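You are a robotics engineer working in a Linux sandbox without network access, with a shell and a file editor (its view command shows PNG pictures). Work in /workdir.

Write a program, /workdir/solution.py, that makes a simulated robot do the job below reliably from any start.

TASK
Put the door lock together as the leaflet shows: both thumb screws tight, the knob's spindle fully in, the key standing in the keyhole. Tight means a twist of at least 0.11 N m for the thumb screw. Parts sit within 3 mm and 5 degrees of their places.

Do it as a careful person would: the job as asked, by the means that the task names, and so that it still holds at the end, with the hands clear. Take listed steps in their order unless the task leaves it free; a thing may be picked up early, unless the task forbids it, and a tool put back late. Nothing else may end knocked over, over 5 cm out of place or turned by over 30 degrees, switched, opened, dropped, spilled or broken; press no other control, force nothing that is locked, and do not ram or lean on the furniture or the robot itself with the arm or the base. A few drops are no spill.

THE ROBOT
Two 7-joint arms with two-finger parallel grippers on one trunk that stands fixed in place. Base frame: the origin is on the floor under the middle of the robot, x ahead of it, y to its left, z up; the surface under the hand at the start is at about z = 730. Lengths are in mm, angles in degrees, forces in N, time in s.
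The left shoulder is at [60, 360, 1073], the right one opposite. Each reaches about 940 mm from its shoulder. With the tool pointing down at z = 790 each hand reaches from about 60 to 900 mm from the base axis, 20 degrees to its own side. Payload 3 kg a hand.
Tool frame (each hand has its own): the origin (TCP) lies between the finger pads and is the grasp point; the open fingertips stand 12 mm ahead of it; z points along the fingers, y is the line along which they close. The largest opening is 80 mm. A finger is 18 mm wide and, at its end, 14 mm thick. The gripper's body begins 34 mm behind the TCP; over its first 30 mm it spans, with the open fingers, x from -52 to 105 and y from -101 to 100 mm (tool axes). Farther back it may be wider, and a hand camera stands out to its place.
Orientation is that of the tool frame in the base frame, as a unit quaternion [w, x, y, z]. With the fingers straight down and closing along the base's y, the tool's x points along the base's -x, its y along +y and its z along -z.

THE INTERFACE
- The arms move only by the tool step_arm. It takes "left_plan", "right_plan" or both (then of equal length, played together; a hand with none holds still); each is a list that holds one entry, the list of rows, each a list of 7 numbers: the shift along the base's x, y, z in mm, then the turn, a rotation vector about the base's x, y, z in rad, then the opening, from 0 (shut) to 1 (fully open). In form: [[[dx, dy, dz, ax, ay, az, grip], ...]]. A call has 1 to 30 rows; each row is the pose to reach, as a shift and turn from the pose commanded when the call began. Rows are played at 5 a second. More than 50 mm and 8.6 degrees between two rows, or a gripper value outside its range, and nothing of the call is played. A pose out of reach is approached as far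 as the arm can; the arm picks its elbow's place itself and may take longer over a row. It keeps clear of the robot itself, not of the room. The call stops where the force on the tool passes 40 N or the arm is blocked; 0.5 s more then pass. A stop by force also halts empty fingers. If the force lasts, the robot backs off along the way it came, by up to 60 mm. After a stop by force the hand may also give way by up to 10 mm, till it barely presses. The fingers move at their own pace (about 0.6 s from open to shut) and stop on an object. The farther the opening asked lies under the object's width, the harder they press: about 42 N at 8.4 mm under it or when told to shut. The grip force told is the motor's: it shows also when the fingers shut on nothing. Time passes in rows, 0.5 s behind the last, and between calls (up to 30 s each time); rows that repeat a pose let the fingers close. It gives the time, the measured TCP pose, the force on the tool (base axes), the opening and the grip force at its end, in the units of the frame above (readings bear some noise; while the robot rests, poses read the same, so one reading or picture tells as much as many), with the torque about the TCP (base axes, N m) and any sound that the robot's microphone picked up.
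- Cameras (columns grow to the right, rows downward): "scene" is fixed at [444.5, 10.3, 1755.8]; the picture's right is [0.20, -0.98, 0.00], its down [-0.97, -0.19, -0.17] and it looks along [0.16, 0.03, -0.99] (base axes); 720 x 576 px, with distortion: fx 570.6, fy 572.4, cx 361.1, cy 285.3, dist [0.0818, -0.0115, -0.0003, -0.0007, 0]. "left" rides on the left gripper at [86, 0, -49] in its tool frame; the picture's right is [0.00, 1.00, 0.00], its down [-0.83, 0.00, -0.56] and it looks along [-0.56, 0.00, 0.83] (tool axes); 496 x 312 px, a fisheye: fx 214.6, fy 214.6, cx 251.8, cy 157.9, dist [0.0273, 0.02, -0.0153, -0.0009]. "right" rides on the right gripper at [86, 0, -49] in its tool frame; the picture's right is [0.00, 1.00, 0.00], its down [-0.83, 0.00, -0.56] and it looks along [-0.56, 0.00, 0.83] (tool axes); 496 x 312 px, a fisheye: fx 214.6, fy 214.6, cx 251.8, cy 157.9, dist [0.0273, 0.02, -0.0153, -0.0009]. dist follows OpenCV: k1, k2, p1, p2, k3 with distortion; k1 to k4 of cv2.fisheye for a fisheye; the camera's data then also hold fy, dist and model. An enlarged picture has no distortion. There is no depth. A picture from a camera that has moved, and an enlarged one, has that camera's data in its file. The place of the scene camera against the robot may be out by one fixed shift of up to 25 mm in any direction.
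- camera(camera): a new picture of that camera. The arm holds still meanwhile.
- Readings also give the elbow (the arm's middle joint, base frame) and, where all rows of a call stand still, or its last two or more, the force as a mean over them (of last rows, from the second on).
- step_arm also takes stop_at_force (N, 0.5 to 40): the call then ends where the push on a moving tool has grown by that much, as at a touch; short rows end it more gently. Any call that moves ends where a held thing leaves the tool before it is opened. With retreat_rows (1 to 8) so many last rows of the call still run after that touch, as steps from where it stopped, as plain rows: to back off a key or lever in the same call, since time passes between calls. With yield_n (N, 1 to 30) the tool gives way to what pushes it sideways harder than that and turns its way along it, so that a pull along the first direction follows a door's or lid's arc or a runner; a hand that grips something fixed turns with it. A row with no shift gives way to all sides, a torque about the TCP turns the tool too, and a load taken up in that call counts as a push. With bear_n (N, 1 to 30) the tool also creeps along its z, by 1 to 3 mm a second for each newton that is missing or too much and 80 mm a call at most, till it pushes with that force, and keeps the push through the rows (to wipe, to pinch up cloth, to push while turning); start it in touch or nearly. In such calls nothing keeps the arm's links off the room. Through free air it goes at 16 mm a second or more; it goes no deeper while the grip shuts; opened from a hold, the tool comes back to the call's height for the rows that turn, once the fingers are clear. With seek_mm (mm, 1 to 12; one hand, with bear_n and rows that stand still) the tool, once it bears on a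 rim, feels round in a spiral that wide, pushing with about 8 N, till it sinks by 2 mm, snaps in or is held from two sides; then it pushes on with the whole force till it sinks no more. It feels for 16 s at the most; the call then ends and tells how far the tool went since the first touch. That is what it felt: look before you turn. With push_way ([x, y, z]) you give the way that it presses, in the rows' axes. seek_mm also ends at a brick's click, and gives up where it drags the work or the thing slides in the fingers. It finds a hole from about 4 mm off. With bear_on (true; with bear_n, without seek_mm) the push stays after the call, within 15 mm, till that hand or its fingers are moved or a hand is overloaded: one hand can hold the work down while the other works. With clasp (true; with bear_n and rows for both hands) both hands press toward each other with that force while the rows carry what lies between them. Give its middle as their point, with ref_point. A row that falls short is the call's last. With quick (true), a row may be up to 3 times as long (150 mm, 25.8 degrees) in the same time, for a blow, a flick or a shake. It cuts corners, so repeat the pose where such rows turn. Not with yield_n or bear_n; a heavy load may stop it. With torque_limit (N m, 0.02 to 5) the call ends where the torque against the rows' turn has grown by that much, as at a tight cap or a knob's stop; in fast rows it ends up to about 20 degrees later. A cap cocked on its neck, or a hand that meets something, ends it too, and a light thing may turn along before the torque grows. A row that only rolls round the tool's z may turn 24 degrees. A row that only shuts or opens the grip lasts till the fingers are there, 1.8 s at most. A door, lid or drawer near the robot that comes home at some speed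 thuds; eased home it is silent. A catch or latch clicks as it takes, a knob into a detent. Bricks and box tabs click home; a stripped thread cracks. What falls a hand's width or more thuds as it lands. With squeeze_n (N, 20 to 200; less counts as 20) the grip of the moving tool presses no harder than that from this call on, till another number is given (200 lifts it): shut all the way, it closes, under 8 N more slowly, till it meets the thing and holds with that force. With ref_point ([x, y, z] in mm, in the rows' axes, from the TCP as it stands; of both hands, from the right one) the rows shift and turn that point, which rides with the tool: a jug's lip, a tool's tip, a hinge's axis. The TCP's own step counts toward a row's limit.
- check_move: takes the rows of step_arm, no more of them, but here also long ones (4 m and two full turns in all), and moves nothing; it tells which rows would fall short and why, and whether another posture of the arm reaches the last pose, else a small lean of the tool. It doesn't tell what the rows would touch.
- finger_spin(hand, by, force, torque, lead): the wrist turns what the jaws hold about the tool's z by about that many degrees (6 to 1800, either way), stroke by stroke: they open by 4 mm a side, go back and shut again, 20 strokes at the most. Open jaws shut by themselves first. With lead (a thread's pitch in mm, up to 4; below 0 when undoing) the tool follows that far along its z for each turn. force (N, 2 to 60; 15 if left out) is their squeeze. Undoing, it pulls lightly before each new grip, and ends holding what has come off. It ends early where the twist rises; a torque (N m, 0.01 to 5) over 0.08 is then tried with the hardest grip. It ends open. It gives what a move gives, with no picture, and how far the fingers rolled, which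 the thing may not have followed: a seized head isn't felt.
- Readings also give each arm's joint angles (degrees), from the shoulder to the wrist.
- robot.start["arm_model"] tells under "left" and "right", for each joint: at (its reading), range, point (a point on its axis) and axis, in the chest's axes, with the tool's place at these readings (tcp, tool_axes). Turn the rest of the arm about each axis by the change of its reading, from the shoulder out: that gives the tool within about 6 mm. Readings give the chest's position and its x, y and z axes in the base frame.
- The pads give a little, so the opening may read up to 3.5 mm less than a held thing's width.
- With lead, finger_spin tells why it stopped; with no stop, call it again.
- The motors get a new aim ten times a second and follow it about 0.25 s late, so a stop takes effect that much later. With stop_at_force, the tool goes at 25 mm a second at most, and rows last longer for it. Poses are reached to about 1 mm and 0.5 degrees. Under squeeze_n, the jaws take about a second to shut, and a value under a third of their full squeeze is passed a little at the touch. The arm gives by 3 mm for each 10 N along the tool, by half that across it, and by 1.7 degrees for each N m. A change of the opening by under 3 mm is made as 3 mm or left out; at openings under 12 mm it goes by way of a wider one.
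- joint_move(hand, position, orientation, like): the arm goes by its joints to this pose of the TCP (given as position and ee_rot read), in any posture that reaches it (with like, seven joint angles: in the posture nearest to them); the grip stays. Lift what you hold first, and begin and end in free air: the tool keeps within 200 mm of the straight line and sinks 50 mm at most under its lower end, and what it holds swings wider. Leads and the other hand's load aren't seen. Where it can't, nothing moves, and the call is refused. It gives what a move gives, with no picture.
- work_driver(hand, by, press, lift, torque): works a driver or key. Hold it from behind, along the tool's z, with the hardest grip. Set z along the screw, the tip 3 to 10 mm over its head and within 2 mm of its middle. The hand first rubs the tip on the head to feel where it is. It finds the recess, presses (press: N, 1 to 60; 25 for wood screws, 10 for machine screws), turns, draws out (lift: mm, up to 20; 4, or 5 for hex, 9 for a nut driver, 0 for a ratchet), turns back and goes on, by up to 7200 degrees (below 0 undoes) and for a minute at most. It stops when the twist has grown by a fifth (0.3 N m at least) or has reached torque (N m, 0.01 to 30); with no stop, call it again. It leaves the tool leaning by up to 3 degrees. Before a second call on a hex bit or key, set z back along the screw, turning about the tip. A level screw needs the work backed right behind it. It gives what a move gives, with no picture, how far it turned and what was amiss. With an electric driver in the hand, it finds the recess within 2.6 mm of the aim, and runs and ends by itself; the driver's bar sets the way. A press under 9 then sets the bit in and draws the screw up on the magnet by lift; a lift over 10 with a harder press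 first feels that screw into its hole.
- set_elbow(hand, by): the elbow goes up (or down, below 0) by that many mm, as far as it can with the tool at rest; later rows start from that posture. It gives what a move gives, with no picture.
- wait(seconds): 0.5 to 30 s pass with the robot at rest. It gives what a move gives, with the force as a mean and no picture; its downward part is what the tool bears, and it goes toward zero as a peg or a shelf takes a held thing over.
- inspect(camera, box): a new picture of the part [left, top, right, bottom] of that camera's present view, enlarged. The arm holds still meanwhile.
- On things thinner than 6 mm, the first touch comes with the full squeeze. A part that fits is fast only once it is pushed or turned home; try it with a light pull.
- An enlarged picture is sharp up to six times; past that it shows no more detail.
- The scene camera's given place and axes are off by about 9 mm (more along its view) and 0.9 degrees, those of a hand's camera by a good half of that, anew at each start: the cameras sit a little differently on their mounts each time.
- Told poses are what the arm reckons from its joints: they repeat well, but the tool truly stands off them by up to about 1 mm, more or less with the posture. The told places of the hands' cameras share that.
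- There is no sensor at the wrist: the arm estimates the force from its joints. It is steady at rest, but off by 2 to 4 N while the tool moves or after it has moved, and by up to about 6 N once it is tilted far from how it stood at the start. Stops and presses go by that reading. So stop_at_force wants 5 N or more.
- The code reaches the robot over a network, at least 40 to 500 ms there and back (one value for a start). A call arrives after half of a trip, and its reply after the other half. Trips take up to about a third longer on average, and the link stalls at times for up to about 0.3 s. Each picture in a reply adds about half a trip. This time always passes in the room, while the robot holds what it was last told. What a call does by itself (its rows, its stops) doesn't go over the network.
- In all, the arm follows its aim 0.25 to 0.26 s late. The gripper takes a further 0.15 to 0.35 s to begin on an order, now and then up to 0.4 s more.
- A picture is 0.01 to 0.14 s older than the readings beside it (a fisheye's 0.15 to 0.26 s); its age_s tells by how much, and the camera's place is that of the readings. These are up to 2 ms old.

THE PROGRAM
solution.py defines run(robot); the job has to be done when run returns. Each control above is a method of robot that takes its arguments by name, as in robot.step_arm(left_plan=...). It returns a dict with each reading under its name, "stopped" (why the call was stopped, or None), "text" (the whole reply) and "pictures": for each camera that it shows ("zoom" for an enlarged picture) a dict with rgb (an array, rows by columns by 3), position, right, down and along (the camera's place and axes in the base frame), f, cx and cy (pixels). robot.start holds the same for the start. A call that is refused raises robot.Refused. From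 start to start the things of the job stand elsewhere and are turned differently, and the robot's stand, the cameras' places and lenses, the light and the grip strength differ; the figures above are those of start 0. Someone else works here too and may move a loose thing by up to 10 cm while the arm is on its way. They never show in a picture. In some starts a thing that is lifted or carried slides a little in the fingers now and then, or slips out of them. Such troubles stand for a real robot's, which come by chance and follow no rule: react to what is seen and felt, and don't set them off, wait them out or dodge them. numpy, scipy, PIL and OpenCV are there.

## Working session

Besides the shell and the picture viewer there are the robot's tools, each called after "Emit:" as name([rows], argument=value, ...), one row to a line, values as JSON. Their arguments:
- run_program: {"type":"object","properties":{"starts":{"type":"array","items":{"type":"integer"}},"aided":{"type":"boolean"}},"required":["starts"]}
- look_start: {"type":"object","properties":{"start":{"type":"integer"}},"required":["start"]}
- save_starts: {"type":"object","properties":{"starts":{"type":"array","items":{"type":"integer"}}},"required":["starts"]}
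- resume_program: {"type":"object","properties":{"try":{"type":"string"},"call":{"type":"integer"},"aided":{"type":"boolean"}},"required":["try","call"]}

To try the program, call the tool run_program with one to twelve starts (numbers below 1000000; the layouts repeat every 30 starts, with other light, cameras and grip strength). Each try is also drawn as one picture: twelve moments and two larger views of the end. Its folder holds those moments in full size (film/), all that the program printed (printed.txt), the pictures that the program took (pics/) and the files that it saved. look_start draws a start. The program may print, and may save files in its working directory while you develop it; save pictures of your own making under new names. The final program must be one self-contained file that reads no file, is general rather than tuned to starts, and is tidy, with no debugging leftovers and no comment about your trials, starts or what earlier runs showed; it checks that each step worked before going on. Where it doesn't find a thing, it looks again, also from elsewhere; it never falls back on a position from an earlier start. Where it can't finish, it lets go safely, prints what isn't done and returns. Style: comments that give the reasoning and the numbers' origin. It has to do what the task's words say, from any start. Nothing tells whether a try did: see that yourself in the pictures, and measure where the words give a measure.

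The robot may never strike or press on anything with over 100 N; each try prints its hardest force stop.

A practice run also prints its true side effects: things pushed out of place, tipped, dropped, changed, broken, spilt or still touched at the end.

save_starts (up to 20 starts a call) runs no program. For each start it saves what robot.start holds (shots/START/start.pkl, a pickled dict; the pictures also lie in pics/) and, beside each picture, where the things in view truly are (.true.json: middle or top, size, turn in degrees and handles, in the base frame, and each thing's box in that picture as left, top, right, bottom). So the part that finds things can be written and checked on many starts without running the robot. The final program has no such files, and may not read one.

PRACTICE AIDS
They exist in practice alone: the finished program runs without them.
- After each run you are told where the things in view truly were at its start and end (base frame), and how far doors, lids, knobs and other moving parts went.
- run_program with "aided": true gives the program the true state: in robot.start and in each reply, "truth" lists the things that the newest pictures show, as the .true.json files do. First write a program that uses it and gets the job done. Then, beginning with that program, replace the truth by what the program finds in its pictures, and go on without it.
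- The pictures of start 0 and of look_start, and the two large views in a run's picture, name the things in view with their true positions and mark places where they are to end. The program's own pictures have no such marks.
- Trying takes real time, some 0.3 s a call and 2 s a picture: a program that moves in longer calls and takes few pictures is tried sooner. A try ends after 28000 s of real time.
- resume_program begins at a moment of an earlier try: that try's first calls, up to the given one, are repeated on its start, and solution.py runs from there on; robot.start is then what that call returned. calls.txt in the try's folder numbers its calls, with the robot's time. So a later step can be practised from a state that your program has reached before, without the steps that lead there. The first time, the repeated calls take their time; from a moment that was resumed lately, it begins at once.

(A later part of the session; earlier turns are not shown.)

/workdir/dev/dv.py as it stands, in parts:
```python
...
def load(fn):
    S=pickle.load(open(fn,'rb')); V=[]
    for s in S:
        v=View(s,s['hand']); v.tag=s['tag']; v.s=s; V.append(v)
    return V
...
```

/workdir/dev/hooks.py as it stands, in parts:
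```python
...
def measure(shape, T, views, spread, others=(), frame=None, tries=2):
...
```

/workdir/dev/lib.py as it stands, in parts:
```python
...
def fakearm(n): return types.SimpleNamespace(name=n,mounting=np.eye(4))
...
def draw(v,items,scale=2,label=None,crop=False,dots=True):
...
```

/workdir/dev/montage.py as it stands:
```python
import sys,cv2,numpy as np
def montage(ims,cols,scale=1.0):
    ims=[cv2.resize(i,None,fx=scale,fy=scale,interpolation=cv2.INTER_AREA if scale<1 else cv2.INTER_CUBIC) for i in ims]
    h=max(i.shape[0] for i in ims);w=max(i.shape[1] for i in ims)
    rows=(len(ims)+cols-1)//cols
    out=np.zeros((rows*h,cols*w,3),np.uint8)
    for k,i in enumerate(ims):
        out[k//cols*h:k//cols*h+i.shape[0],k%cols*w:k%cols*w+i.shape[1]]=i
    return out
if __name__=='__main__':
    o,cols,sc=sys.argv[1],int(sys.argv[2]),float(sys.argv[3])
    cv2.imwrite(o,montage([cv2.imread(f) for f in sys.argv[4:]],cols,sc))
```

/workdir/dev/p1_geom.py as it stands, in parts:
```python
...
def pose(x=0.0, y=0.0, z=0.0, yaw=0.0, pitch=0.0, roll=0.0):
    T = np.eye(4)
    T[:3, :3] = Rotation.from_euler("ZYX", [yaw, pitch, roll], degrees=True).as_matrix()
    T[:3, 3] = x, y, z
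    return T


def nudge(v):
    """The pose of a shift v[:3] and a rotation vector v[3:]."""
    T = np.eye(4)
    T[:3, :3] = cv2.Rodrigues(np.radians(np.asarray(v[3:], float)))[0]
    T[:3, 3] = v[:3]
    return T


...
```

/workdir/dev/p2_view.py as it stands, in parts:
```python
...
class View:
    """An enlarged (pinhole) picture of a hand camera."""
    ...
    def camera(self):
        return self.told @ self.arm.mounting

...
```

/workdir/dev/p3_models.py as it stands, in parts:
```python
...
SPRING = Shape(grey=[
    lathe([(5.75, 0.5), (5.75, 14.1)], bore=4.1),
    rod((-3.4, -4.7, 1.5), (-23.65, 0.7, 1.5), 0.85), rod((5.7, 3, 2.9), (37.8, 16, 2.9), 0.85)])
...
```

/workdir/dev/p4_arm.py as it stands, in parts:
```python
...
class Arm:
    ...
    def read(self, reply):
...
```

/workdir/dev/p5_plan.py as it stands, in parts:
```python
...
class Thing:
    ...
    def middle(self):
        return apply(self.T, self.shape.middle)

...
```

```bash
cd /workdir; for n in 31 32 33; do echo "--- $n"; grep -v '  fit' runs/023_start$n/log.txt | cut -c1-220 | tail -22; done
```

```text
--- 31
[69s c45] calibrated right [-4.09  3.09  1.21 -0.12  0.38  0.14] [693.64  50.62 729.87] 122.65965842973301
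[90s c53] calibrated left [ 5.78  6.08  1.83 -0.03  0.19  0.01] [693.2   51.57 729.14] 122.7388928891481
[128s c67] workplace [672.  45.] -90.00000000000001 []
[165s c98] ## checkpoint 0 call 98
[165s c98] == dead bolt left True cost 2.5 grasp [60.  0. 14.] [ 0. -0.  0.  0.] 36.4 0
[197s c133] insert False [[0.6, 0.3, 0.2], [0.6, 0.2, 0.0]] [-0.7  1.6  0.5]
[203s c140] seated [ 0.49  0.27  0.06 -0.11 -0.12  0.05]
[203s c140] ## checkpoint 1 call 140
[203s c140] == lever left True cost 1.5 grasp [47.   0.  10.8] [ 0. -0.  0.  0.] 30.8 2.5
[232s c169] insert False [[-0.1, 0.4, 2.8], [-0.1, 0.3, 3.0]] [-1.4 -0.5  1.7]
[238s c176] seated [ 0.04 -0.17  0.23 -0.01  0.05  0.05]
[238s c176] ## checkpoint 2 call 176
[238s c176] == lever left True cost 1.5 grasp [47.   0.  10.8] [ 0. -0.  0.  0.] 30.8 2.5
[267s c205] insert False [[0.4, -0.2, 2.5], [0.4, 0.2, 2.4]] [-0.6  1.4  2.1]
[272s c212] seated [ 0.46 -0.09  0.48 -0.06 -0.15  0.46]
[272s c212] ## checkpoint 3 call 212
[272s c212] == lever left True cost 1.5 grasp [47.   0.  10.8] [ 0. -0.  0.  0.] 30.8 2.5
[289s c222]   ! step_arm {} stopped in row 5 (left hand): the held thing left the tool; the commanded pose is now the measured one
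[289s c222] TROUBLE the left hand did not get where it was sent (stopped in row 5 (left hand): the held thing left the tool; the commanded pose is now the measured one)
--- 32
[201s c103] == dead bolt left True cost 3.5 grasp [60. -0. 14.] [  0.   0.   0. 180.] 36.4 0
[247s c125] insert False [[-0.7, -0.2, 0.8], [-0.7, 0.3, 0.4]] [ 2.2 -0.5 -0.2]
[253s c129] seated [-0.22  0.06  0.31 -0.07  0.06  0.29]
[253s c129] ## checkpoint 1 call 129
[253s c129] == lever left True cost 4.0 grasp [47.  -0.  10.8] [  0.   0.   0. 180.] 27.8 2.5
[286s c149] insert False [[0.3, 0.2, 2.6], [0.3, 0.2, 2.6]] [ 0.9 -0.1 -0.8]
[292s c154] seated [-0.42 -0.17  0.28  0.06 -0.06  0.03]
[292s c154] ## checkpoint 2 call 154
[292s c154] == lever left True cost 7.0 grasp [45.71  0.   12.72] [ -0. -15.  -0. 180.] 30.8 2.5
[328s c175] insert False [[0.5, 0.1, 2.8], [0.5, 0.5, 2.8]] [ 0.3  0.8 -0.9]
[334s c179] seated [ 0.23  0.09  0.24 -0.03  0.24  0.54]
[334s c179] ## checkpoint 3 call 179
[334s c179] == lever left True cost 8.5 grasp [44.5   0.   13.69] [ -0. -30.  -0. 180.] 30.8 2.5
[366s c198] insert False [[-0.3, 0.1, 3.3], [-0.3, -0.2, 3.0]] [ 0.1  0.3 -0.9]
[372s c202] seated [-0.29 -0.05  0.64  0.03  0.23 -0.22]
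[372s c202] ## checkpoint 4 call 202
[372s c202] == latch bolt left True cost 4.5 grasp [36.  -0.  13.5] [  0.   0.   0. 180.] 31.0 0
[411s c223] insert False [[-0.1, -0.4, 0.4], [-0.1, 0.2, 0.3]] [-0.1 -0.4 -0.2]
[418s c227] seated [-0.31 -0.2   0.06  0.11  0.08  0.24]
[418s c227] ## checkpoint 5 call 227
[418s c227] == follower right True cost 2.0 grasp [-0.   0.  24.3] [ 0. -0.  0.  0.] 26.8 0
[429s c230] TROUBLE the follower is not where it was
--- 33
[312s c202] insert False [[0.2, -0.2, 2.2], [0.2, -0.3, 2.3]] [ 0.   0.9 -1.5]
[321s c209] seated [ 0.03  0.19  0.33  0.01 -0.15 -0.29]
[321s c209] ## checkpoint 3 call 209
[321s c209] == lever left True cost 1.5 grasp [47.   0.  10.8] [ 0. -0.  0.  0.] 30.8 2.5
[358s c238] insert False [[0.4, -0.3, 3.0], [0.4, -0.2, 3.1]] [ 0.9 -1.1  1.6]
[367s c245] seated [ 0.3  -0.2   0.54 -0.02 -0.14 -0.36]
[367s c245] ## checkpoint 4 call 245
[367s c245] == latch bolt left True cost 4.5 grasp [36.  -0.  13.5] [  0.   0.   0. 180.] 31.0 0
[402s c265] insert False [[0.3, -0.3, 0.0], [0.3, -0.5, 0.6]] [-0.7  0.9 -2.3]
[408s c269] seated [-0.1  -0.21  0.08 -0.15  0.1  -0.53]
[408s c269] ## checkpoint 5 call 269
[408s c269] == follower left True cost 2.0 grasp [-0.  -0.  24.3] [ 0. -0.  0. 60.] 26.8 0
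[448s c296] insert False [[-0.4, -0.4, 0.8], [-0.4, -0.4, 0.8]] [-2.  -0.3  0.6]
[456s c303] seated [ 0.01  0.2   0.25  0.05  0.01 -0.28]
[456s c303] ## checkpoint 6 call 303
[456s c303] == spring left True cost 4.4 grasp [-0.   0.  21.5] [ 0. -0.  0.  0.] 20.5 4
[499s c330] insert False [[-0.3, 0.4, 2.1], [-0.3, 0.3, 2.1]] [-1.2 -0.4  1.8]
[507s c337] seated [-0.57  0.26 -0.65 -0.01 -0.09  0.06]
[507s c337] ## checkpoint 7 call 337
[507s c337] == cover right True cost 4.5 grasp [-36.05  15.05  18.3 ] [ -0.  -0.  -0. -68.] 34.2 0
[553s c361]   ! step_arm {} right hand out of reach, approached as far as the arm can: row 2 (row 2: the arm is stretched; short by 6.0 mm and 1.0 degrees)
[553s c361] TROUBLE the right hand did not get where it was sent (None)
```

```bash
cd /workdir; grep -v '  fit' runs/023_start38/log.txt | cut -c1-220
```

```text
[80s c45] calibrated right [-1.65 -1.78 -7.89 -0.38 -0.25 -0.19] [785.7   14.73 729.4 ] 104.01090495946858
[101s c53] calibrated left [-1.28  1.13  3.49 -0.39  0.2   0.18] [784.75  14.83 729.36] 104.48838888490151
[143s c70] workplace [684.  15.] -120.00000000000001 ['latch bolt']
[143s c70] == aside latch bolt left [549.95  64.1  729.38] cost 1.0
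[186s c95] workplace [684.  15.] -120.00000000000001 []
[226s c127] ## checkpoint 0 call 127
[226s c127] == dead bolt left True cost 2.5 grasp [60.  0. 14.] [ 0. -0.  0.  0.] 36.4 0
[270s c169] insert False [[0.0, 0.5, -0.2], [0.0, -0.3, 0.0]] [-0.1 -0.8 -1.1]
[280s c176] seated [ 0.08  0.13 -0.15 -0.03 -0.01 -0.47]
[280s c176] ## checkpoint 1 call 176
[280s c176] == lever left True cost 1.5 grasp [47.   0.  10.8] [ 0. -0.  0.  0.] 30.8 2.5
[319s c206] insert False [[-0.4, 0.2, 3.1], [-0.4, 0.5, 3.1]] [ 2.1 -1.3  1.4]
[327s c214] seated [ 0.01  0.11  0.22 -0.03 -0.06  0.41]
[327s c214] ## checkpoint 2 call 214
[327s c214] == lever left True cost 1.5 grasp [47.   0.  10.8] [ 0. -0.  0.  0.] 30.8 2.5
[365s c243] insert False [[0.4, -0.2, 2.3], [0.4, -0.5, 2.3]] [1.4 0.1 1.4]
[373s c250] seated [ 0.36  0.24  0.38  0.03 -0.05 -0.56]
[373s c250] ## checkpoint 3 call 250
[373s c250] == lever left True cost 1.5 grasp [47.   0.  10.8] [ 0. -0.  0.  0.] 30.8 2.5
[411s c279] insert False [[-0.1, 0.3, 2.5], [-0.1, -0.0, 2.6]] [1.2 0.3 2.8]
[418s c286] seated [ 0.38  0.63  0.22 -0.04 -0.12 -0.58]
[418s c286] ## checkpoint 4 call 286
[418s c286] == latch bolt left True cost 3.5 grasp [36.   0.  13.5] [ 0. -0.  0.  0.] 31.0 0
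[460s c331] insert False [[-0.4, -0.2, 0.5], [-0.4, -0.0, 0.5]] [2.9 0.  1.1]
[469s c337] seated [-0.05  0.53  0.13  0.68 -0.25  0.12]
[469s c337] ## checkpoint 5 call 337
[469s c337] == follower left True cost 2.0 grasp [-0.   0.  24.3] [ 0. -0.  0.  0.] 26.8 0
[508s c356]   ! step_arm {'stop_at_force': 7} stopped in row 6 (left hand): the force on the tool changed by as much as was asked
[508s c359] insert True [[0.9, 0.0, 4.1], [0.9, 0.0, 4.1]] [ 3.8 -0.5  1.7]
[517s c368] insert False [[0.2, -0.0, 0.7], [0.2, -0.0, 0.7]] [ 2.1 -0.3  2.1]
[523s c373] seated [ 0.35 -0.    0.4  -0.04  0.15 -0.19]
[523s c373] ## checkpoint 6 call 373
[523s c373] == spring right False cost 9.3 grasp [-0.92 -0.92 18.92] [ 11. -11.   0.  45.] 20.5 0.5
[560s c389] == spring right True cost 4.4 grasp [-0.  -0.  21.5] [ 0. -0.  0. 60.] 20.5 4
[591s c409]   ! step_arm {'stop_at_force': 7} stopped in row 7 (right hand): the force on the tool changed by as much as was asked
[591s c414] insert True [[-0.5, 0.3, 19.8], [-0.5, 0.3, 19.8]] [ 0.  -1.1  0.3]
[604s c423]   ! step_arm {'stop_at_force': 7} stopped in row 6 (right hand): the force on the tool changed by as much as was asked
[604s c428] insert True [[-0.1, -0.8, 19.9], [-0.1, -0.8, 19.9]] [ 0.5 -0.5  0.7]
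[618s c442] insert False [[0.6, 1.4, 4.1], [0.6, 1.3, 4.2]] [ 2.6 -0.2  1.9]
[626s c449] seated [-0.12 -0.81 -0.55  0.07 -0.06  0.07]
[626s c449] ## checkpoint 7 call 449
[626s c449] == cover right True cost 0.0 grasp [-36.05  15.05  18.3 ] [  -0.    0.    0. -113.] 34.2 0
[672s c494] insert False [[0.0, 0.2, -0.2], [-0.3, 0.9, -0.3], [-0.1, 0.6, -0.3], [0.0, 0.5, -0.3]] [ 1.5  1.  -1.9]
[681s c502] seated [ 0.03  0.03 -0.09 -0.   -0.03  0.19]
[681s c502] ## checkpoint 8 call 502
[681s c502] == thumb screw left True cost 0.0 grasp [-0.  0. 23.] [ 0. -0.  0.  0.] 25.1 0
[721s c525]   ! step_arm {'stop_at_force': 7} stopped in row 6 (left hand): the force on the tool changed by as much as was asked
[721s c531] insert True [[-0.4, 0.0, 1.1]] [ 1.5 -1.9  2.2]
[728s c539] seated [0.12 0.03 0.7  0.02 0.04 0.05]
[803s c548]   keys ['stopped', 'text', 't', 'chest position', 'chest axes', 'fingers rolled', 'strokes', 'pictures']
[803s c548]   ! finger_spin {'hand': 'left', 'by': 900, 'lead': 0.8, 'torque': 0.13} fingers rolled: 900.0 | strokes: 7
[865s c549]   ! finger_spin {'hand': 'left', 'by': 900, 'lead': 0.8, 'torque': 0.13} fingers rolled: 900.0 | strokes: 7
[908s c550]   keys ['stopped', 'text', 't', 'chest position', 'chest axes', 'fingers rolled', 'strokes', 'pictures']
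[908s c550]   ! finger_spin {'hand': 'left', 'by': np.float64(613.7548992260781), 'lead': 0.8, 'torque': 0.13} fingers rolled: 354.0 | strokes: 6 | stopped: the twist at the wrist rose to the torque asked for
[910s c556] screw 14.263256562010838 True [682.66  15.83] -120.36095639694913
[910s c556] ## checkpoint 9 call 556
[910s c556] == thumb screw left True cost 0.0 grasp [-0.  0. 23.] [ 0. -0.  0.  0.] 25.1 0
[942s c575]   ! step_arm {'stop_at_force': 7} stopped in row 6 (left hand): the force on the tool changed by as much as was asked
[942s c578] insert True [[0.1, 0.0, 0.7]] [ 0.8 -1.8  3.1]
[948s c582] seated [-0.06  0.23  0.55 -0.   -0.05  0.04]
[1018s c588]   ! finger_spin {'hand': 'left', 'by': 900, 'lead': 0.8, 'torque': 0.13} fingers rolled: 900.0 | strokes: 7
[1079s c589]   ! finger_spin {'hand': 'left', 'by': 900, 'lead': 0.8, 'torque': 0.13} fingers rolled: 900.0 | strokes: 7
[1116s c590]   ! finger_spin {'hand': 'left', 'by': np.float64(591.4788846641422), 'lead': 0.8, 'torque': 0.13} fingers rolled: 380.0 | strokes: 5 | stopped: the twist at the wrist rose to the torque asked for
[1119s c594] screw 14.096096766038954 True [681.3   15.98] -119.11885267967001
[1119s c594] ## checkpoint 10 call 594
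[1119s c594] == knob right True cost 0.0 grasp [-0.   0.  60.3] [ 0. -0.  0.  0.] 55.2 0
[1158s c616] insert False [[0.2, 0.2, 0.4], [0.2, 0.2, 0.4]] [ 1.4 -0.4  0.8]
[1164s c621] seated [ 0.11  0.18  0.23 -0.05 -0.17  0.01]
[1164s c621] ## checkpoint 11 call 621
[1164s c621] == key right True cost 0.0 grasp [-0. -0. 65.] [ 0. -0.  0. 90.] 13.0 0
[1196s c642] insert False [[-0.2, -0.1, 0.1], [-0.3, -0.1, 0.1]] [ 0.2 -0.2  1.6]
[1202s c646] seated [-0.43  0.03 -0.    0.05  0.14 -0.01]
```

View /workdir/runs/023_start38/film.png

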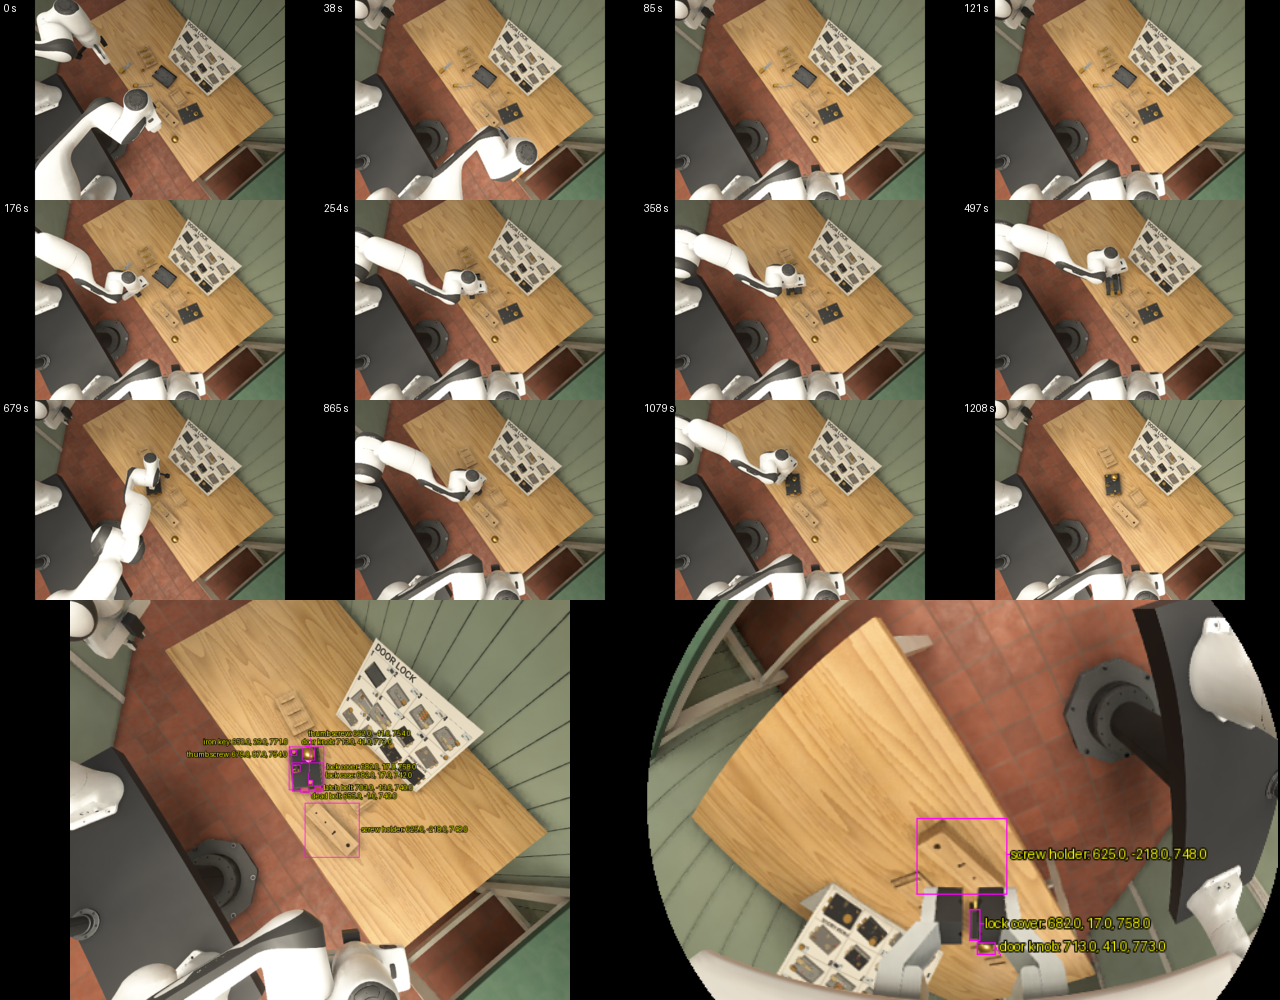

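```bash
cd /workdir; grep -n -A45 'c389\] ==' runs/023_start38/log.txt | cut -c1-200 | head -60; echo; grep -A22 'c337\] == cover' runs/023_start33/log.txt | cut -c1-200; tail -12 runs/023_start33/calls.txt
```

```text
307:[560s c389] == spring right True cost 4.4 grasp [-0.  -0.  21.5] [ 0. -0.  0. 60.] 20.5 4
308-[564s c391]   fit 274 spring  v1 n294 s0.57 d [0.12 0.98 0.04 0.   0.   0.28] sd [0.26 0.34 0.73 0.3  0.3  0.4 ]
309-[566s c393]   fit 275 spring  v2 n616 s0.64 d [ 0.12 -0.26 -0.8  -0.01  0.01  0.04] sd [0.2  0.28 0.44 0.28 0.28 0.29]
310-[574s c398]   fit 276 spring hand v1 n263 s0.55 d [-0.45  0.26 -0.55 -0.26 -0.07  0.71] sd [0.4  0.2  0.32 0.55 1.08 0.99]
311-[574s c398]   fit 277 spring hand v1 n264 s0.66 d [-0.88  0.31  1.54 -1.21 -8.36  5.43] sd [1.54 0.24 1.13 1.1  1.87 1.67]
312-[574s c398]   fit 278 spring hand v1 n270 s0.68 d [ 0.02 -0.07  0.06 -0.1   0.    0.35] sd [0.4  0.19 0.31 0.52 0.96 0.86]
313-[582s c400]   fit 279 spring hand v1 n231 s0.71 d [ 0.01 -0.04  0.01 -0.09  0.06  0.26] sd [0.4  0.19 0.31 0.51 0.94 0.81]
314-[582s c400]   fit 280 spring hand v1 n234 s0.76 d [ 0.72 -0.01  1.35 -0.52 -8.76  1.62] sd [1.41 0.23 1.01 1.02 1.54 1.45]
315-[582s c400]   fit 281 spring hand v1 n238 s0.76 d [ 0.01  0.01  0.03 -0.03 -0.09  0.03] sd [0.4  0.19 0.31 0.51 0.89 0.82]
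316-[582s c402]   fit 282 case  v2 n1358 s0.62 d [ 1.38  1.02 -0.7   0.02  0.03 -0.37] sd [0.11 0.1  0.18 0.14 0.12 0.11]
317-[585s c404]   fit 283 spring hand v1 n229 s0.73 d [-0.01 -0.   -0.01 -0.05  0.01  0.11] sd [0.39 0.18 0.31 0.51 0.95 0.82]
318-[585s c404]   fit 284 spring hand v1 n235 s0.76 d [ 0.21  0.05  1.8  -0.22 -9.67  1.29] sd [1.45 0.24 1.01 0.95 1.72 1.4 ]
319-[585s c404]   fit 285 spring hand v1 n235 s0.77 d [ 0.02  0.06  0.01 -0.04  0.04  0.04] sd [0.4  0.18 0.31 0.5  0.9  0.79]
320-[585s c408]   fit 286 case  v4 n1959 s0.80 d [-0.34 -0.1   0.37 -0.01 -0.04 -0.1 ] sd [0.07 0.06 0.1  0.08 0.08 0.06]
321-[591s c409]   ! step_arm {'stop_at_force': 7} stopped in row 7 (right hand): the force on the tool changed by as much as was asked
322-[591s c410]   fit 287 spring hand v1 n227 s0.74 d [-0.01 -0.06 -0.01 -0.03  0.    0.08] sd [0.39 0.18 0.31 0.51 0.95 0.83]
323-[591s c410]   fit 288 spring hand v1 n232 s0.77 d [-0.09 -0.02  1.88 -0.27 -8.52  1.4 ] sd [1.36 0.23 0.97 0.99 1.53 1.44]
324-[591s c410]   fit 289 spring hand v1 n235 s0.77 d [ 0.01  0.01  0.03 -0.01 -0.11  0.05] sd [0.4  0.19 0.31 0.5  0.89 0.81]
325-[591s c414]   fit 290 case  v4 n1942 s0.82 d [-0.07 -0.06  0.17 -0.01 -0.04 -0.  ] sd [0.06 0.06 0.09 0.08 0.08 0.06]
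326-[591s c414] insert True [[-0.5, 0.3, 19.8], [-0.5, 0.3, 19.8]] [ 0.  -1.1  0.3]
327-[598s c417]   fit 291 spring hand v1 n233 s0.73 d [ 0.   -0.05  0.03 -0.04 -0.01  0.14] sd [0.39 0.17 0.31 0.51 0.95 0.83]
328-[598s c417]   fit 292 spring hand v1 n227 s0.71 d [-0.42 -0.09  0.32  0.03 -1.07 -0.48] sd [1.5  0.22 1.07 1.   1.79 1.49]
329-[598s c417]   fit 293 spring hand v1 n228 s0.72 d [ 0.03 -0.01  0.01 -0.03  0.18  0.11] sd [0.4  0.17 0.31 0.51 0.97 0.84]
330-[598s c421]   fit 294 case  v4 n1953 s0.83 d [ 0.25  0.09 -0.13 -0.01 -0.03 -0.02] sd [0.06 0.06 0.1  0.08 0.08 0.05]
331-[604s c423]   ! step_arm {'stop_at_force': 7} stopped in row 6 (right hand): the force on the tool changed by as much as was asked
332-[604s c424]   fit 295 spring hand v1 n233 s0.72 d [-0.04 -0.05 -0.05  0.   -0.04  0.04] sd [0.4  0.16 0.31 0.5  0.97 0.83]
333-[604s c424]   fit 296 spring hand v1 n235 s0.76 d [-0.14 -0.01  1.89 -0.32 -8.81  1.12] sd [1.39 0.21 0.98 0.96 1.66 1.48]
334-[604s c424]   fit 297 spring hand v1 n236 s0.78 d [ 0.01 -0.02  0.03 -0.03 -0.02  0.07] sd [0.4  0.17 0.31 0.49 0.9  0.8 ]
335-[604s c428]   fit 298 case  v4 n1940 s0.83 d [-0.08  0.08  0.12 -0.01 -0.03 -0.01] sd [0.06 0.06 0.09 0.08 0.07 0.06]
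336-[604s c428] insert True [[-0.1, -0.8, 19.9], [-0.1, -0.8, 19.9]] [ 0.5 -0.5  0.7]
337-[610s c431]   fit 299 spring hand v1 n234 s0.74 d [ 0.01  0.01  0.02 -0.04  0.    0.11] sd [0.39 0.16 0.3  0.5  0.94 0.81]
338-[610s c431]   fit 300 spring hand v1 n234 s0.70 d [  0.21   0.17   1.91  -0.58 -11.82   1.47] sd [1.5  0.23 1.06 0.97 1.72 1.43]
339-[610s c431]   fit 301 spring hand v1 n233 s0.70 d [-0.01 -0.01 -0.03  0.01 -0.02 -0.02] sd [0.4  0.18 0.32 0.52 0.93 0.89]
340-[610s c435]   fit 302 case  v4 n1953 s0.83 d [ 0.06 -0.04 -0.23 -0.01 -0.01 -0.  ] sd [0.06 0.06 0.09 0.08 0.07 0.05]
341-[618s c438]   fit 303 spring hand v1 n230 s0.66 d [-0.06  0.01 -0.03 -0.14 -0.26  0.33] sd [0.4  0.18 0.31 0.51 0.96 0.83]
342-[618s c438]   fit 304 spring hand v1 n192 s0.69 d [-0.44 -0.08  0.66  0.03 -5.27  1.32] sd [1.44 0.21 1.02 0.93 1.91 1.63]
343-[618s c438]   fit 305 spring hand v1 n220 s0.66 d [ 0.02  0.02  0.03 -0.02  0.01  0.08] sd [0.4  0.17 0.31 0.51 0.96 0.87]
344-[618s c442]   fit 306 case  v4 n1924 s0.82 d [-0.32 -0.01  0.19 -0.02 -0.02  0.01] sd [0.06 0.07 0.08 0.07 0.07 0.05]
345-[618s c442] insert False [[0.6, 1.4, 4.1], [0.6, 1.3, 4.2]] [ 2.6 -0.2  1.9]
346-[626s c448]   fit 307 case  v4 n1963 s0.83 d [ 0.01  0.05 -0.25 -0.01  0.    0.02] sd [0.06 0.06 0.09 0.08 0.07 0.05]
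347-[626s c449]   fit 308 spring  v1 n321 s0.67 d [-0.63  0.52 -0.53 -0.08 -0.03  0.07] sd [0.34 0.45 0.77 0.74 0.77 0.57]
348-[626s c449] seated [-0.12 -0.81 -0.55  0.07 -0.06  0.07]
349-[626s c449] ## checkpoint 7 call 449
350-[626s c449] == cover right True cost 0.0 grasp [-36.05  15.05  18.3 ] [  -0.    0.    0. -113.] 34.2 0
351-[634s c454]   fit 309 cover  v4 n3323 s0.88 d [ 0.25  0.45 -0.52  0.1   0.   -0.4 ] sd [0.1  0.08 0.14 0.13 0.17 0.08]
352-[638s c459]   fit 310 cover  v8 n6347 s0.83 d [-0.01  0.02  0.1  -0.12 -0.21 -0.08] sd [0.08 0.06 0.09 0.08 0.1  0.06]

[507s c337] == cover right True cost 4.5 grasp [-36.05  15.05  18.3 ] [ -0.  -0.  -0. -68.] 34.2 0
[519s c341]   fit 269 cover  v2 n2456 s0.81 d [ 0.07 -0.51 -0.33  0.19  0.01 -0.  ] sd [0.13 0.16 0.34 0.2  0.22 0.12]
[522s c346]   fit 270 cover  v6 n5563 s0.76 d [-0.5   0.13  0.29  0.12 -0.11  0.08] sd [0.07 0.09 0.12 0.09 0.11 0.09]
[533s c354]   fit 271 cover hand v4 n2938 s0.38 d [-0.48 -0.19 -0.3   0.96  3.35 -2.71] sd [0.22 0.17 0.25 0.17 0.27 0.17]
[533s c354]   fit 272 cover hand v4 n2822 s0.75 d [-1.46 -0.09  0.29  0.94  6.43 -2.94] sd [0.17 0.13 0.17 0.09 0.12 0.11]
[533s c354]   fit 273 cover hand v4 n2831 s0.75 d [-0.04 -0.02  0.04  0.01 -0.04 -0.01] sd [0.15 0.12 0.16 0.09 0.12 0.1 ]
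[549s c358]   fit 274 cover hand v2 n1729 s0.28 d [-0.38 -0.09 -0.19  0.76  2.77 -0.96] sd [0.33 0.25 0.3  0.22 0.36 0.3 ]
[549s c358]   fit 275 cover hand v2 n1805 s0.63 d [ 0.62 -0.08 -1.11 -1.06  7.52 -3.73] sd [0.32 0.3  0.33 0.17 0.12 0.21]
[549s c358]   fit 276 cover hand v2 n1793 s0.70 d [ 0.1  -0.    0.21 -0.15  0.44  0.  ] sd [0.28 0.24 0.25 0.14 0.1  0.2 ]
[549s c360]   fit 277 case  v2 n868 s0.66 d [ 1.27  0.25  0.21 -0.01 -0.02  0.35] sd [0.21 0.1  0.27 0.14 0.14 0.15]
[553s c361]   ! step_arm {} right hand out of reach, approached as far as the arm can: row 2 (row 2: the arm is stretched; short by 6.0 mm and 1.0 degrees)
[553s c361] TROUBLE the right hand did not get where it was sent (None)
[563s c365]   fit 278 cover hand v2 n1652 s0.65 d [-0.23 -0.    0.11  0.31 -0.49  0.2 ] sd [0.27 0.26 0.23 0.15 0.11 0.23]
[563s c365]   fit 279 cover hand v2 n1649 s0.79 d [-0.95  0.12  0.71  0.09 -0.12 -0.09] sd [0.29 0.23 0.26 0.13 0.11 0.19]
[563s c365]   fit 280 cover hand v2 n1639 s0.76 d [-0.23 -0.02  0.01  0.17 -0.44  0.06] sd [0.24 0.2  0.22 0.13 0.11 0.19]
359 550.8 s inspect
360 551.4 s inspect
361 553.1 s step_arm
362 560.7 s step_arm
363 563.0 s step_arm
364 563.4 s inspect
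365 564.0 s inspect
366 565.9 s step_arm
367 568.6 s step_arm
368 570.1 s step_arm
369 572.2 s step_arm
370 577.1 s step_arm
```

```bash
cd /workdir; python3 dev/montage.py out/m.png 3 0.62 runs/023_start38/fits/{275,276,278,279,281,303}.jpg
```

```text
(no output)
```

View /workdir/out/m.png

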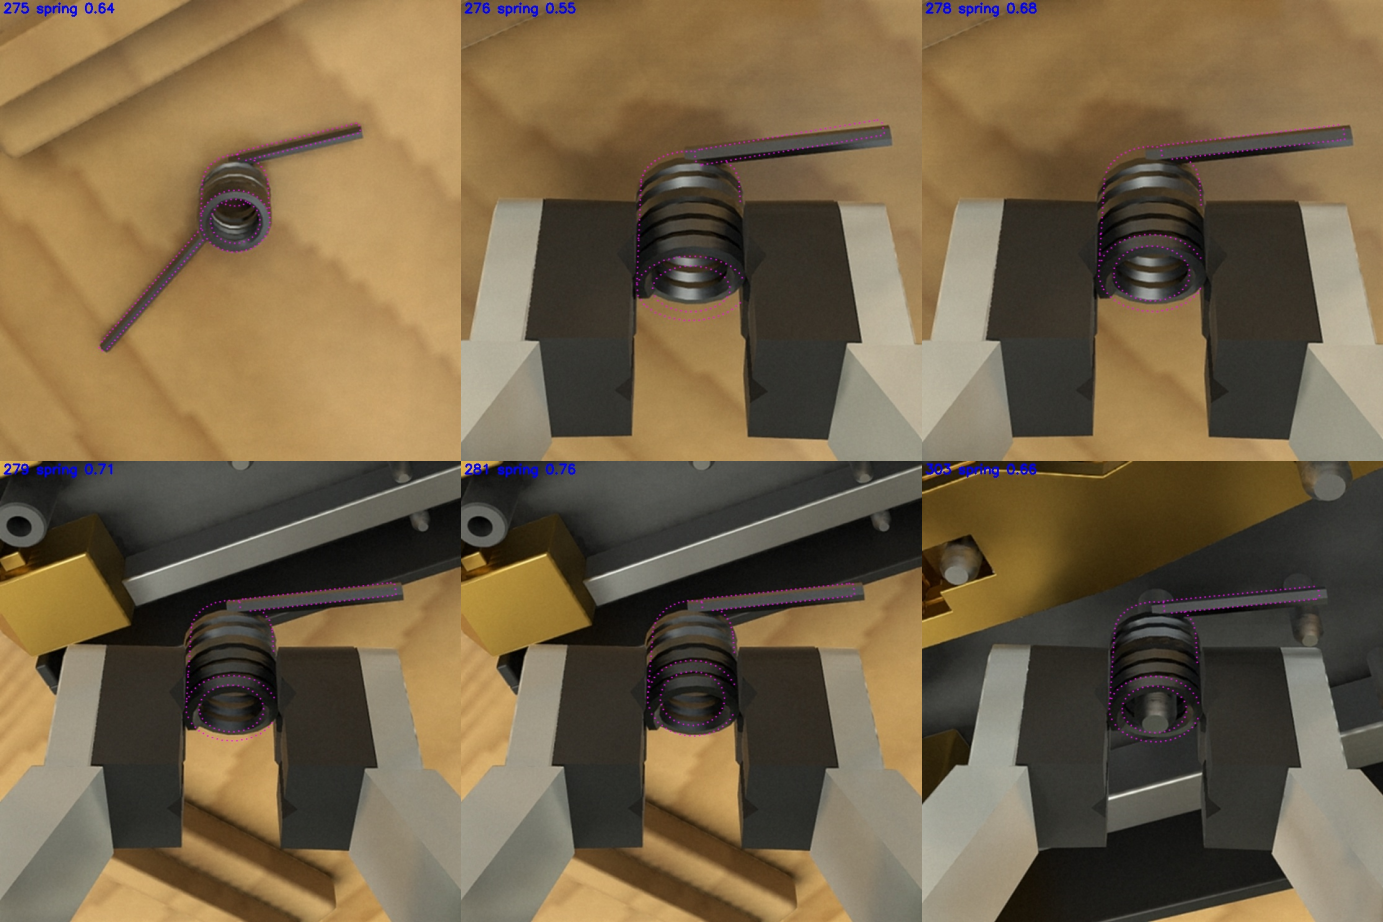

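```bash
cd /workdir; cat dev/t6.py; sed -n 1,40p dev/dv.py
```

```text
exec(open('/workdir/dev/lib.py').read())
D=pickle.load(open('runs/020_start0/side.pkl','rb'))
def key(p): return Shape(grey=[lathe([(p[0],0),(p[1],p[2]),(p[1],p[3]),(p[4],p[5]),(p[1],p[6]),(p[1],50.5)],n=14),box(-p[7],p[7],-p[8],-2.5,p[9],p[10]),placed(pose(z=p[11],pitch=90),prism(circle(p[12]),-p[13],p[13],circle(8.2)))])
def screw(p): return Shape(brass=[lathe([(p[0],0),(p[1],1),(p[1],p[2])],n=14),lathe([(p[3],p[2]),(p[4],p[5]),(p[4],p[6]),(p[7],20)])])
def knob(p): return Shape(brass=[lathe([(p[0],p[1]),(p[0],p[2]),(p[3],p[4]),(p[3],p[5]),(p[6],46.5),(p[7],50),(p[8],53.5),(p[9],58.5),(p[10],62),(p[11],65),(p[12],68),(p[13],70.5),(p[14],72.5),(3,73.6)],n=24)],grey=[box(-p[15],p[15],-p[15],p[15],0,p[1])])
ims=[]
for ks,fn,p0,H in (((0,1,2),key,[2.3,3,.7,41.2,4.5,43.1,45.4,1.4,12.15,5.2,15,62.6,13.35,1.8],pose(-1.35,0,66)@pose(yaw=90,pitch=0,roll=180)),
                   ((3,4,5),screw,[1.5,2.4,9,6.5,8,10.7,18.7,7.1],pose(.6,0,23.1)@pose(roll=180)),
                   ((6,7,8),knob,[11,28.3,31.4,8.9,33.5,42.7,17.8,20.2,22.4,23.05,22.4,21.5,18.5,15.5,10,4],pose(-.85,0,60.5)@pose(roll=180))):
    V=[]
    for k in ks:
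        d=D[k]; a=fakearm(d['arm']); a.mounting=d['mounting']; v=View(d,a); v.told=inv(d['T'])@v.told
        v.blockers=[(PALM,np.eye(4)),*((FINGER_SHADE,T) for T in finger_poses(d['width']))]; V.append(v)
    if fn is knob: H=best_yaw(SPINDLE,H,V,[(knob(p0),H)],90).T
    if fn is key and apply(H,[0,-10,10])[0]<0: H=H@pose(yaw=180)
    n=len(p0); x0=np.r_[p0,np.zeros(9)]; x=x0.copy()
    P=lambda x,i: pose(*(x[n+6:]*(i>0)))@H@nudge(x[n:n+6])
    for reach in (8,6,4,3,3):
        sh=fn(x[:n]); obs=[]
        for i,v in enumerate(V):
            T=P(x,i); eye=(inv(T)@v.camera)[:3,3]; e,t=sh.outline(eye,0.5); p,dr=sh.at(e,t); w=apply(T,p); ok=~sh.hides(eye,p)
            for b,W in v.blockers: ok&=~b.hides(apply(inv(W),v.camera[:3,3]),apply(inv(W),w))
            _,uv,nr=v.lines(T,p,dr); ok&=v.shows(uv); off,sure=v.nearest_edges(uv[ok],nr[ok],reach)
            obs.append((e[ok],t[ok],uv[ok]+off[:,None]*nr[ok],nr[ok],sure))
        def res(x):
            sh=fn(x[:n]); r=[(x-x0)/np.r_[np.full(n,.5),2,2,2,3,3,3,.5,.5,.5]*2]
            for i,(v,(e,t,tg,nr,sure)) in enumerate(zip(V,obs)):
                r.append(((v.pixels(apply(inv(v.camera)@P(x,i),sh.at(e,t)[0]))-tg)*nr).sum(1)*sure)
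            return np.concatenate(r)
        x=least_squares(res,x,loss='cauchy',f_scale=.8,diff_step=None,max_nfev=8).x
    print(fn.__name__,x[:n],'hold',x[n:n+6],'cross',x[n+6:],P(x,0)[:3,3])
    ims+=[draw(v,[(fn(x[:n]),P(x,i))],1.6,crop=True) for i,v in enumerate(V[:2])]
cv2.imwrite('out/a.png',montage(ims,6,0.8))
import sys,pickle
sys.path.insert(0,'/workdir/dev')
for f in ('p1_geom','old_view'): exec(open(f'/workdir/dev/{f}.py').read())
from montage import montage
np.set_printoptions(precision=2,suppress=True,linewidth=200)
def load(fn):
    S=pickle.load(open(fn,'rb')); V=[]
    for s in S:
        v=View(s,s['hand']); v.tag=s['tag']; v.s=s; V.append(v)
    return V
def draw(v,items,scale=2,others=(),label=None,crop=False):
    im=cv2.resize(v.rgb[:,:,::-1],None,fx=scale,fy=scale,interpolation=cv2.INTER_CUBIC); U=[]
    for k,(shape,T) in enumerate(items):
        e,t=visible(v,shape,T,[x for j,x in enumerate(items) if j!=k]+list(others),spacing=3)
        uv=v.pixels(apply(T,shape.at(e,t)[0])); U.append(uv)
        for p in uv: cv2.circle(im,tuple(np.int32(((p+0.5)*scale-0.5)*16)),10,[(255,0,0),(0,0,255),(0,200,0),(255,0,255)][k%4],-1,cv2.LINE_AA,4)
    if crop and len(U[0]):
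        lo=np.maximum(U[0].min(0)-15,0)*scale; hi=(U[0].max(0)+15)*scale; im=im[int(lo[1]):int(hi[1]),int(lo[0]):int(hi[0])].copy()
    if label is not None: cv2.putText(im,str(label),(5,25),0,0.8,(255,0,0),2)
    return im
def ortho(v,T,z,ext,res,grid=10,gain=1):
    """T: object in camera frame; picture has +y up"""
    x=np.arange(ext[0],ext[1],1/res); y=np.arange(ext[3],ext[2],-1/res)
    X,Y=np.meshgrid(x,y); P=np.stack([X,Y,np.full_like(X,z)],-1)
    uv=np.float32(v.pixels(apply(T,P)))
    im=cv2.remap(v.rgb[:,:,::-1],uv,None,cv2.INTER_CUBIC)
    if gain!=1: im=np.uint8(255*(im/255.)**(1/gain))
    if grid:
        for g in np.arange(np.ceil(ext[0]/grid)*grid,ext[1],grid):
            u=int(round((g-ext[0])*res)); im[::4,u]=(255,0,0); cv2.putText(im,f'{g:g}',(u+2,12),0,0.4,(0,0,255),1)
        for g in np.arange(np.ceil(ext[2]/grid)*grid+grid*(ext[2]%grid==0),ext[3],grid):
            u=int(round((ext[3]-g)*res)); im[u,::4]=(255,0,0); cv2.putText(im,f'{g:g}',(2,u-2),0,0.4,(0,0,255),1)
    return im
TRUE0=dict(case=(726,135,-68),dead=(623,333,-72),latch=(714,416,72),foll=(616,204,152),spring=(756,-12,150),lever=(825,347,-4),cover=(792,-136,177),knob=(570,-193,-126),key=(649,-187,-90),screw=(648,-97,-90))
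import glob,json
def pics(d,pat='*_zoom.json'):
    out=[]
    for f in sorted(glob.glob(d+'/pics/'+pat)):
        p=json.load(open(f)); p['rgb']=cv2.imread(f[:-4]+'png')[:,:,::-1].copy(); p['file']=f; out.append(p)
    return out
```

```bash
cd /workdir; cat > /tmp/a.py <<'E'
exec(open('/workdir/dev/lib.py').read())
S=pickle.load(open('dev/orbit0.pkl','rb'))
print(S[152].keys())
ims=[]
X={'left':[3.8,-4.78,-2.89,-.24,.09,-.24],'right':[1.6,-1.76,.42,.27,-.25,.07]}
V=[]
for s in S[152:160]:
    a=fakearm(s['hand']); a.mounting=nudge(X[s['hand']]); v=View(s,a); V.append(v); print(s['tag'],s['hand'],v.camera[:3,3],v.camera[:3,2],v.f)
T=pose(756,-12,730,150)@pose(*-SPRING.middle[:2])
fit=measure(SPRING,T,V,(3,3,1,.3,.3,5)); print(fit.T,fit.support)
for v in V:
    f=measure(SPRING,fit.T,[v],(.5,.5,.5,.1,.1,.5)); 
    ims.append(draw(v,[(SPRING,f.T)],4,crop=True))
cv2.imwrite('out/a.png',montage(ims,3,0.7))
E
OMP_NUM_THREADS=1 python3 /tmp/a.py
```

```text
dict_keys(['position', 'right', 'down', 'along', 'f', 'cx', 'cy', 'age_s', 'rgb', 'hand', 'tcp', 'R', 'tag', 'width', 'q'])
spring right [634.58 -10.6  846.97] [ 0.56 -0.   -0.83] 973.3
spring right [702.16  84.86 847.67] [ 0.27 -0.48 -0.83] 952.3
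spring right [762.57  -2.89 846.26] [-0.24 -0.51 -0.83] 497.3
spring right [694.88 -11.1  847.27] [ 0.56 -0.   -0.83] 783.9
spring right [ 698.8  -107.46  847.77] [ 0.28  0.48 -0.83] 953.4
spring right [ 805.22 -100.85  846.86] [-0.28  0.49 -0.83] 916.1
spring right [846.43 -29.59 847.67] [-0.55  0.1  -0.83] 906.2
spring right [766.92 -15.68 846.45] [-0.55  0.11 -0.83] 497.6
[[ -0.87  -0.5   -0.   765.11]
 [  0.5   -0.87   0.   -10.88]
 [ -0.    -0.     1.   729.92]
 [  0.     0.     0.     1.  ]] 0.6388252289661527
```

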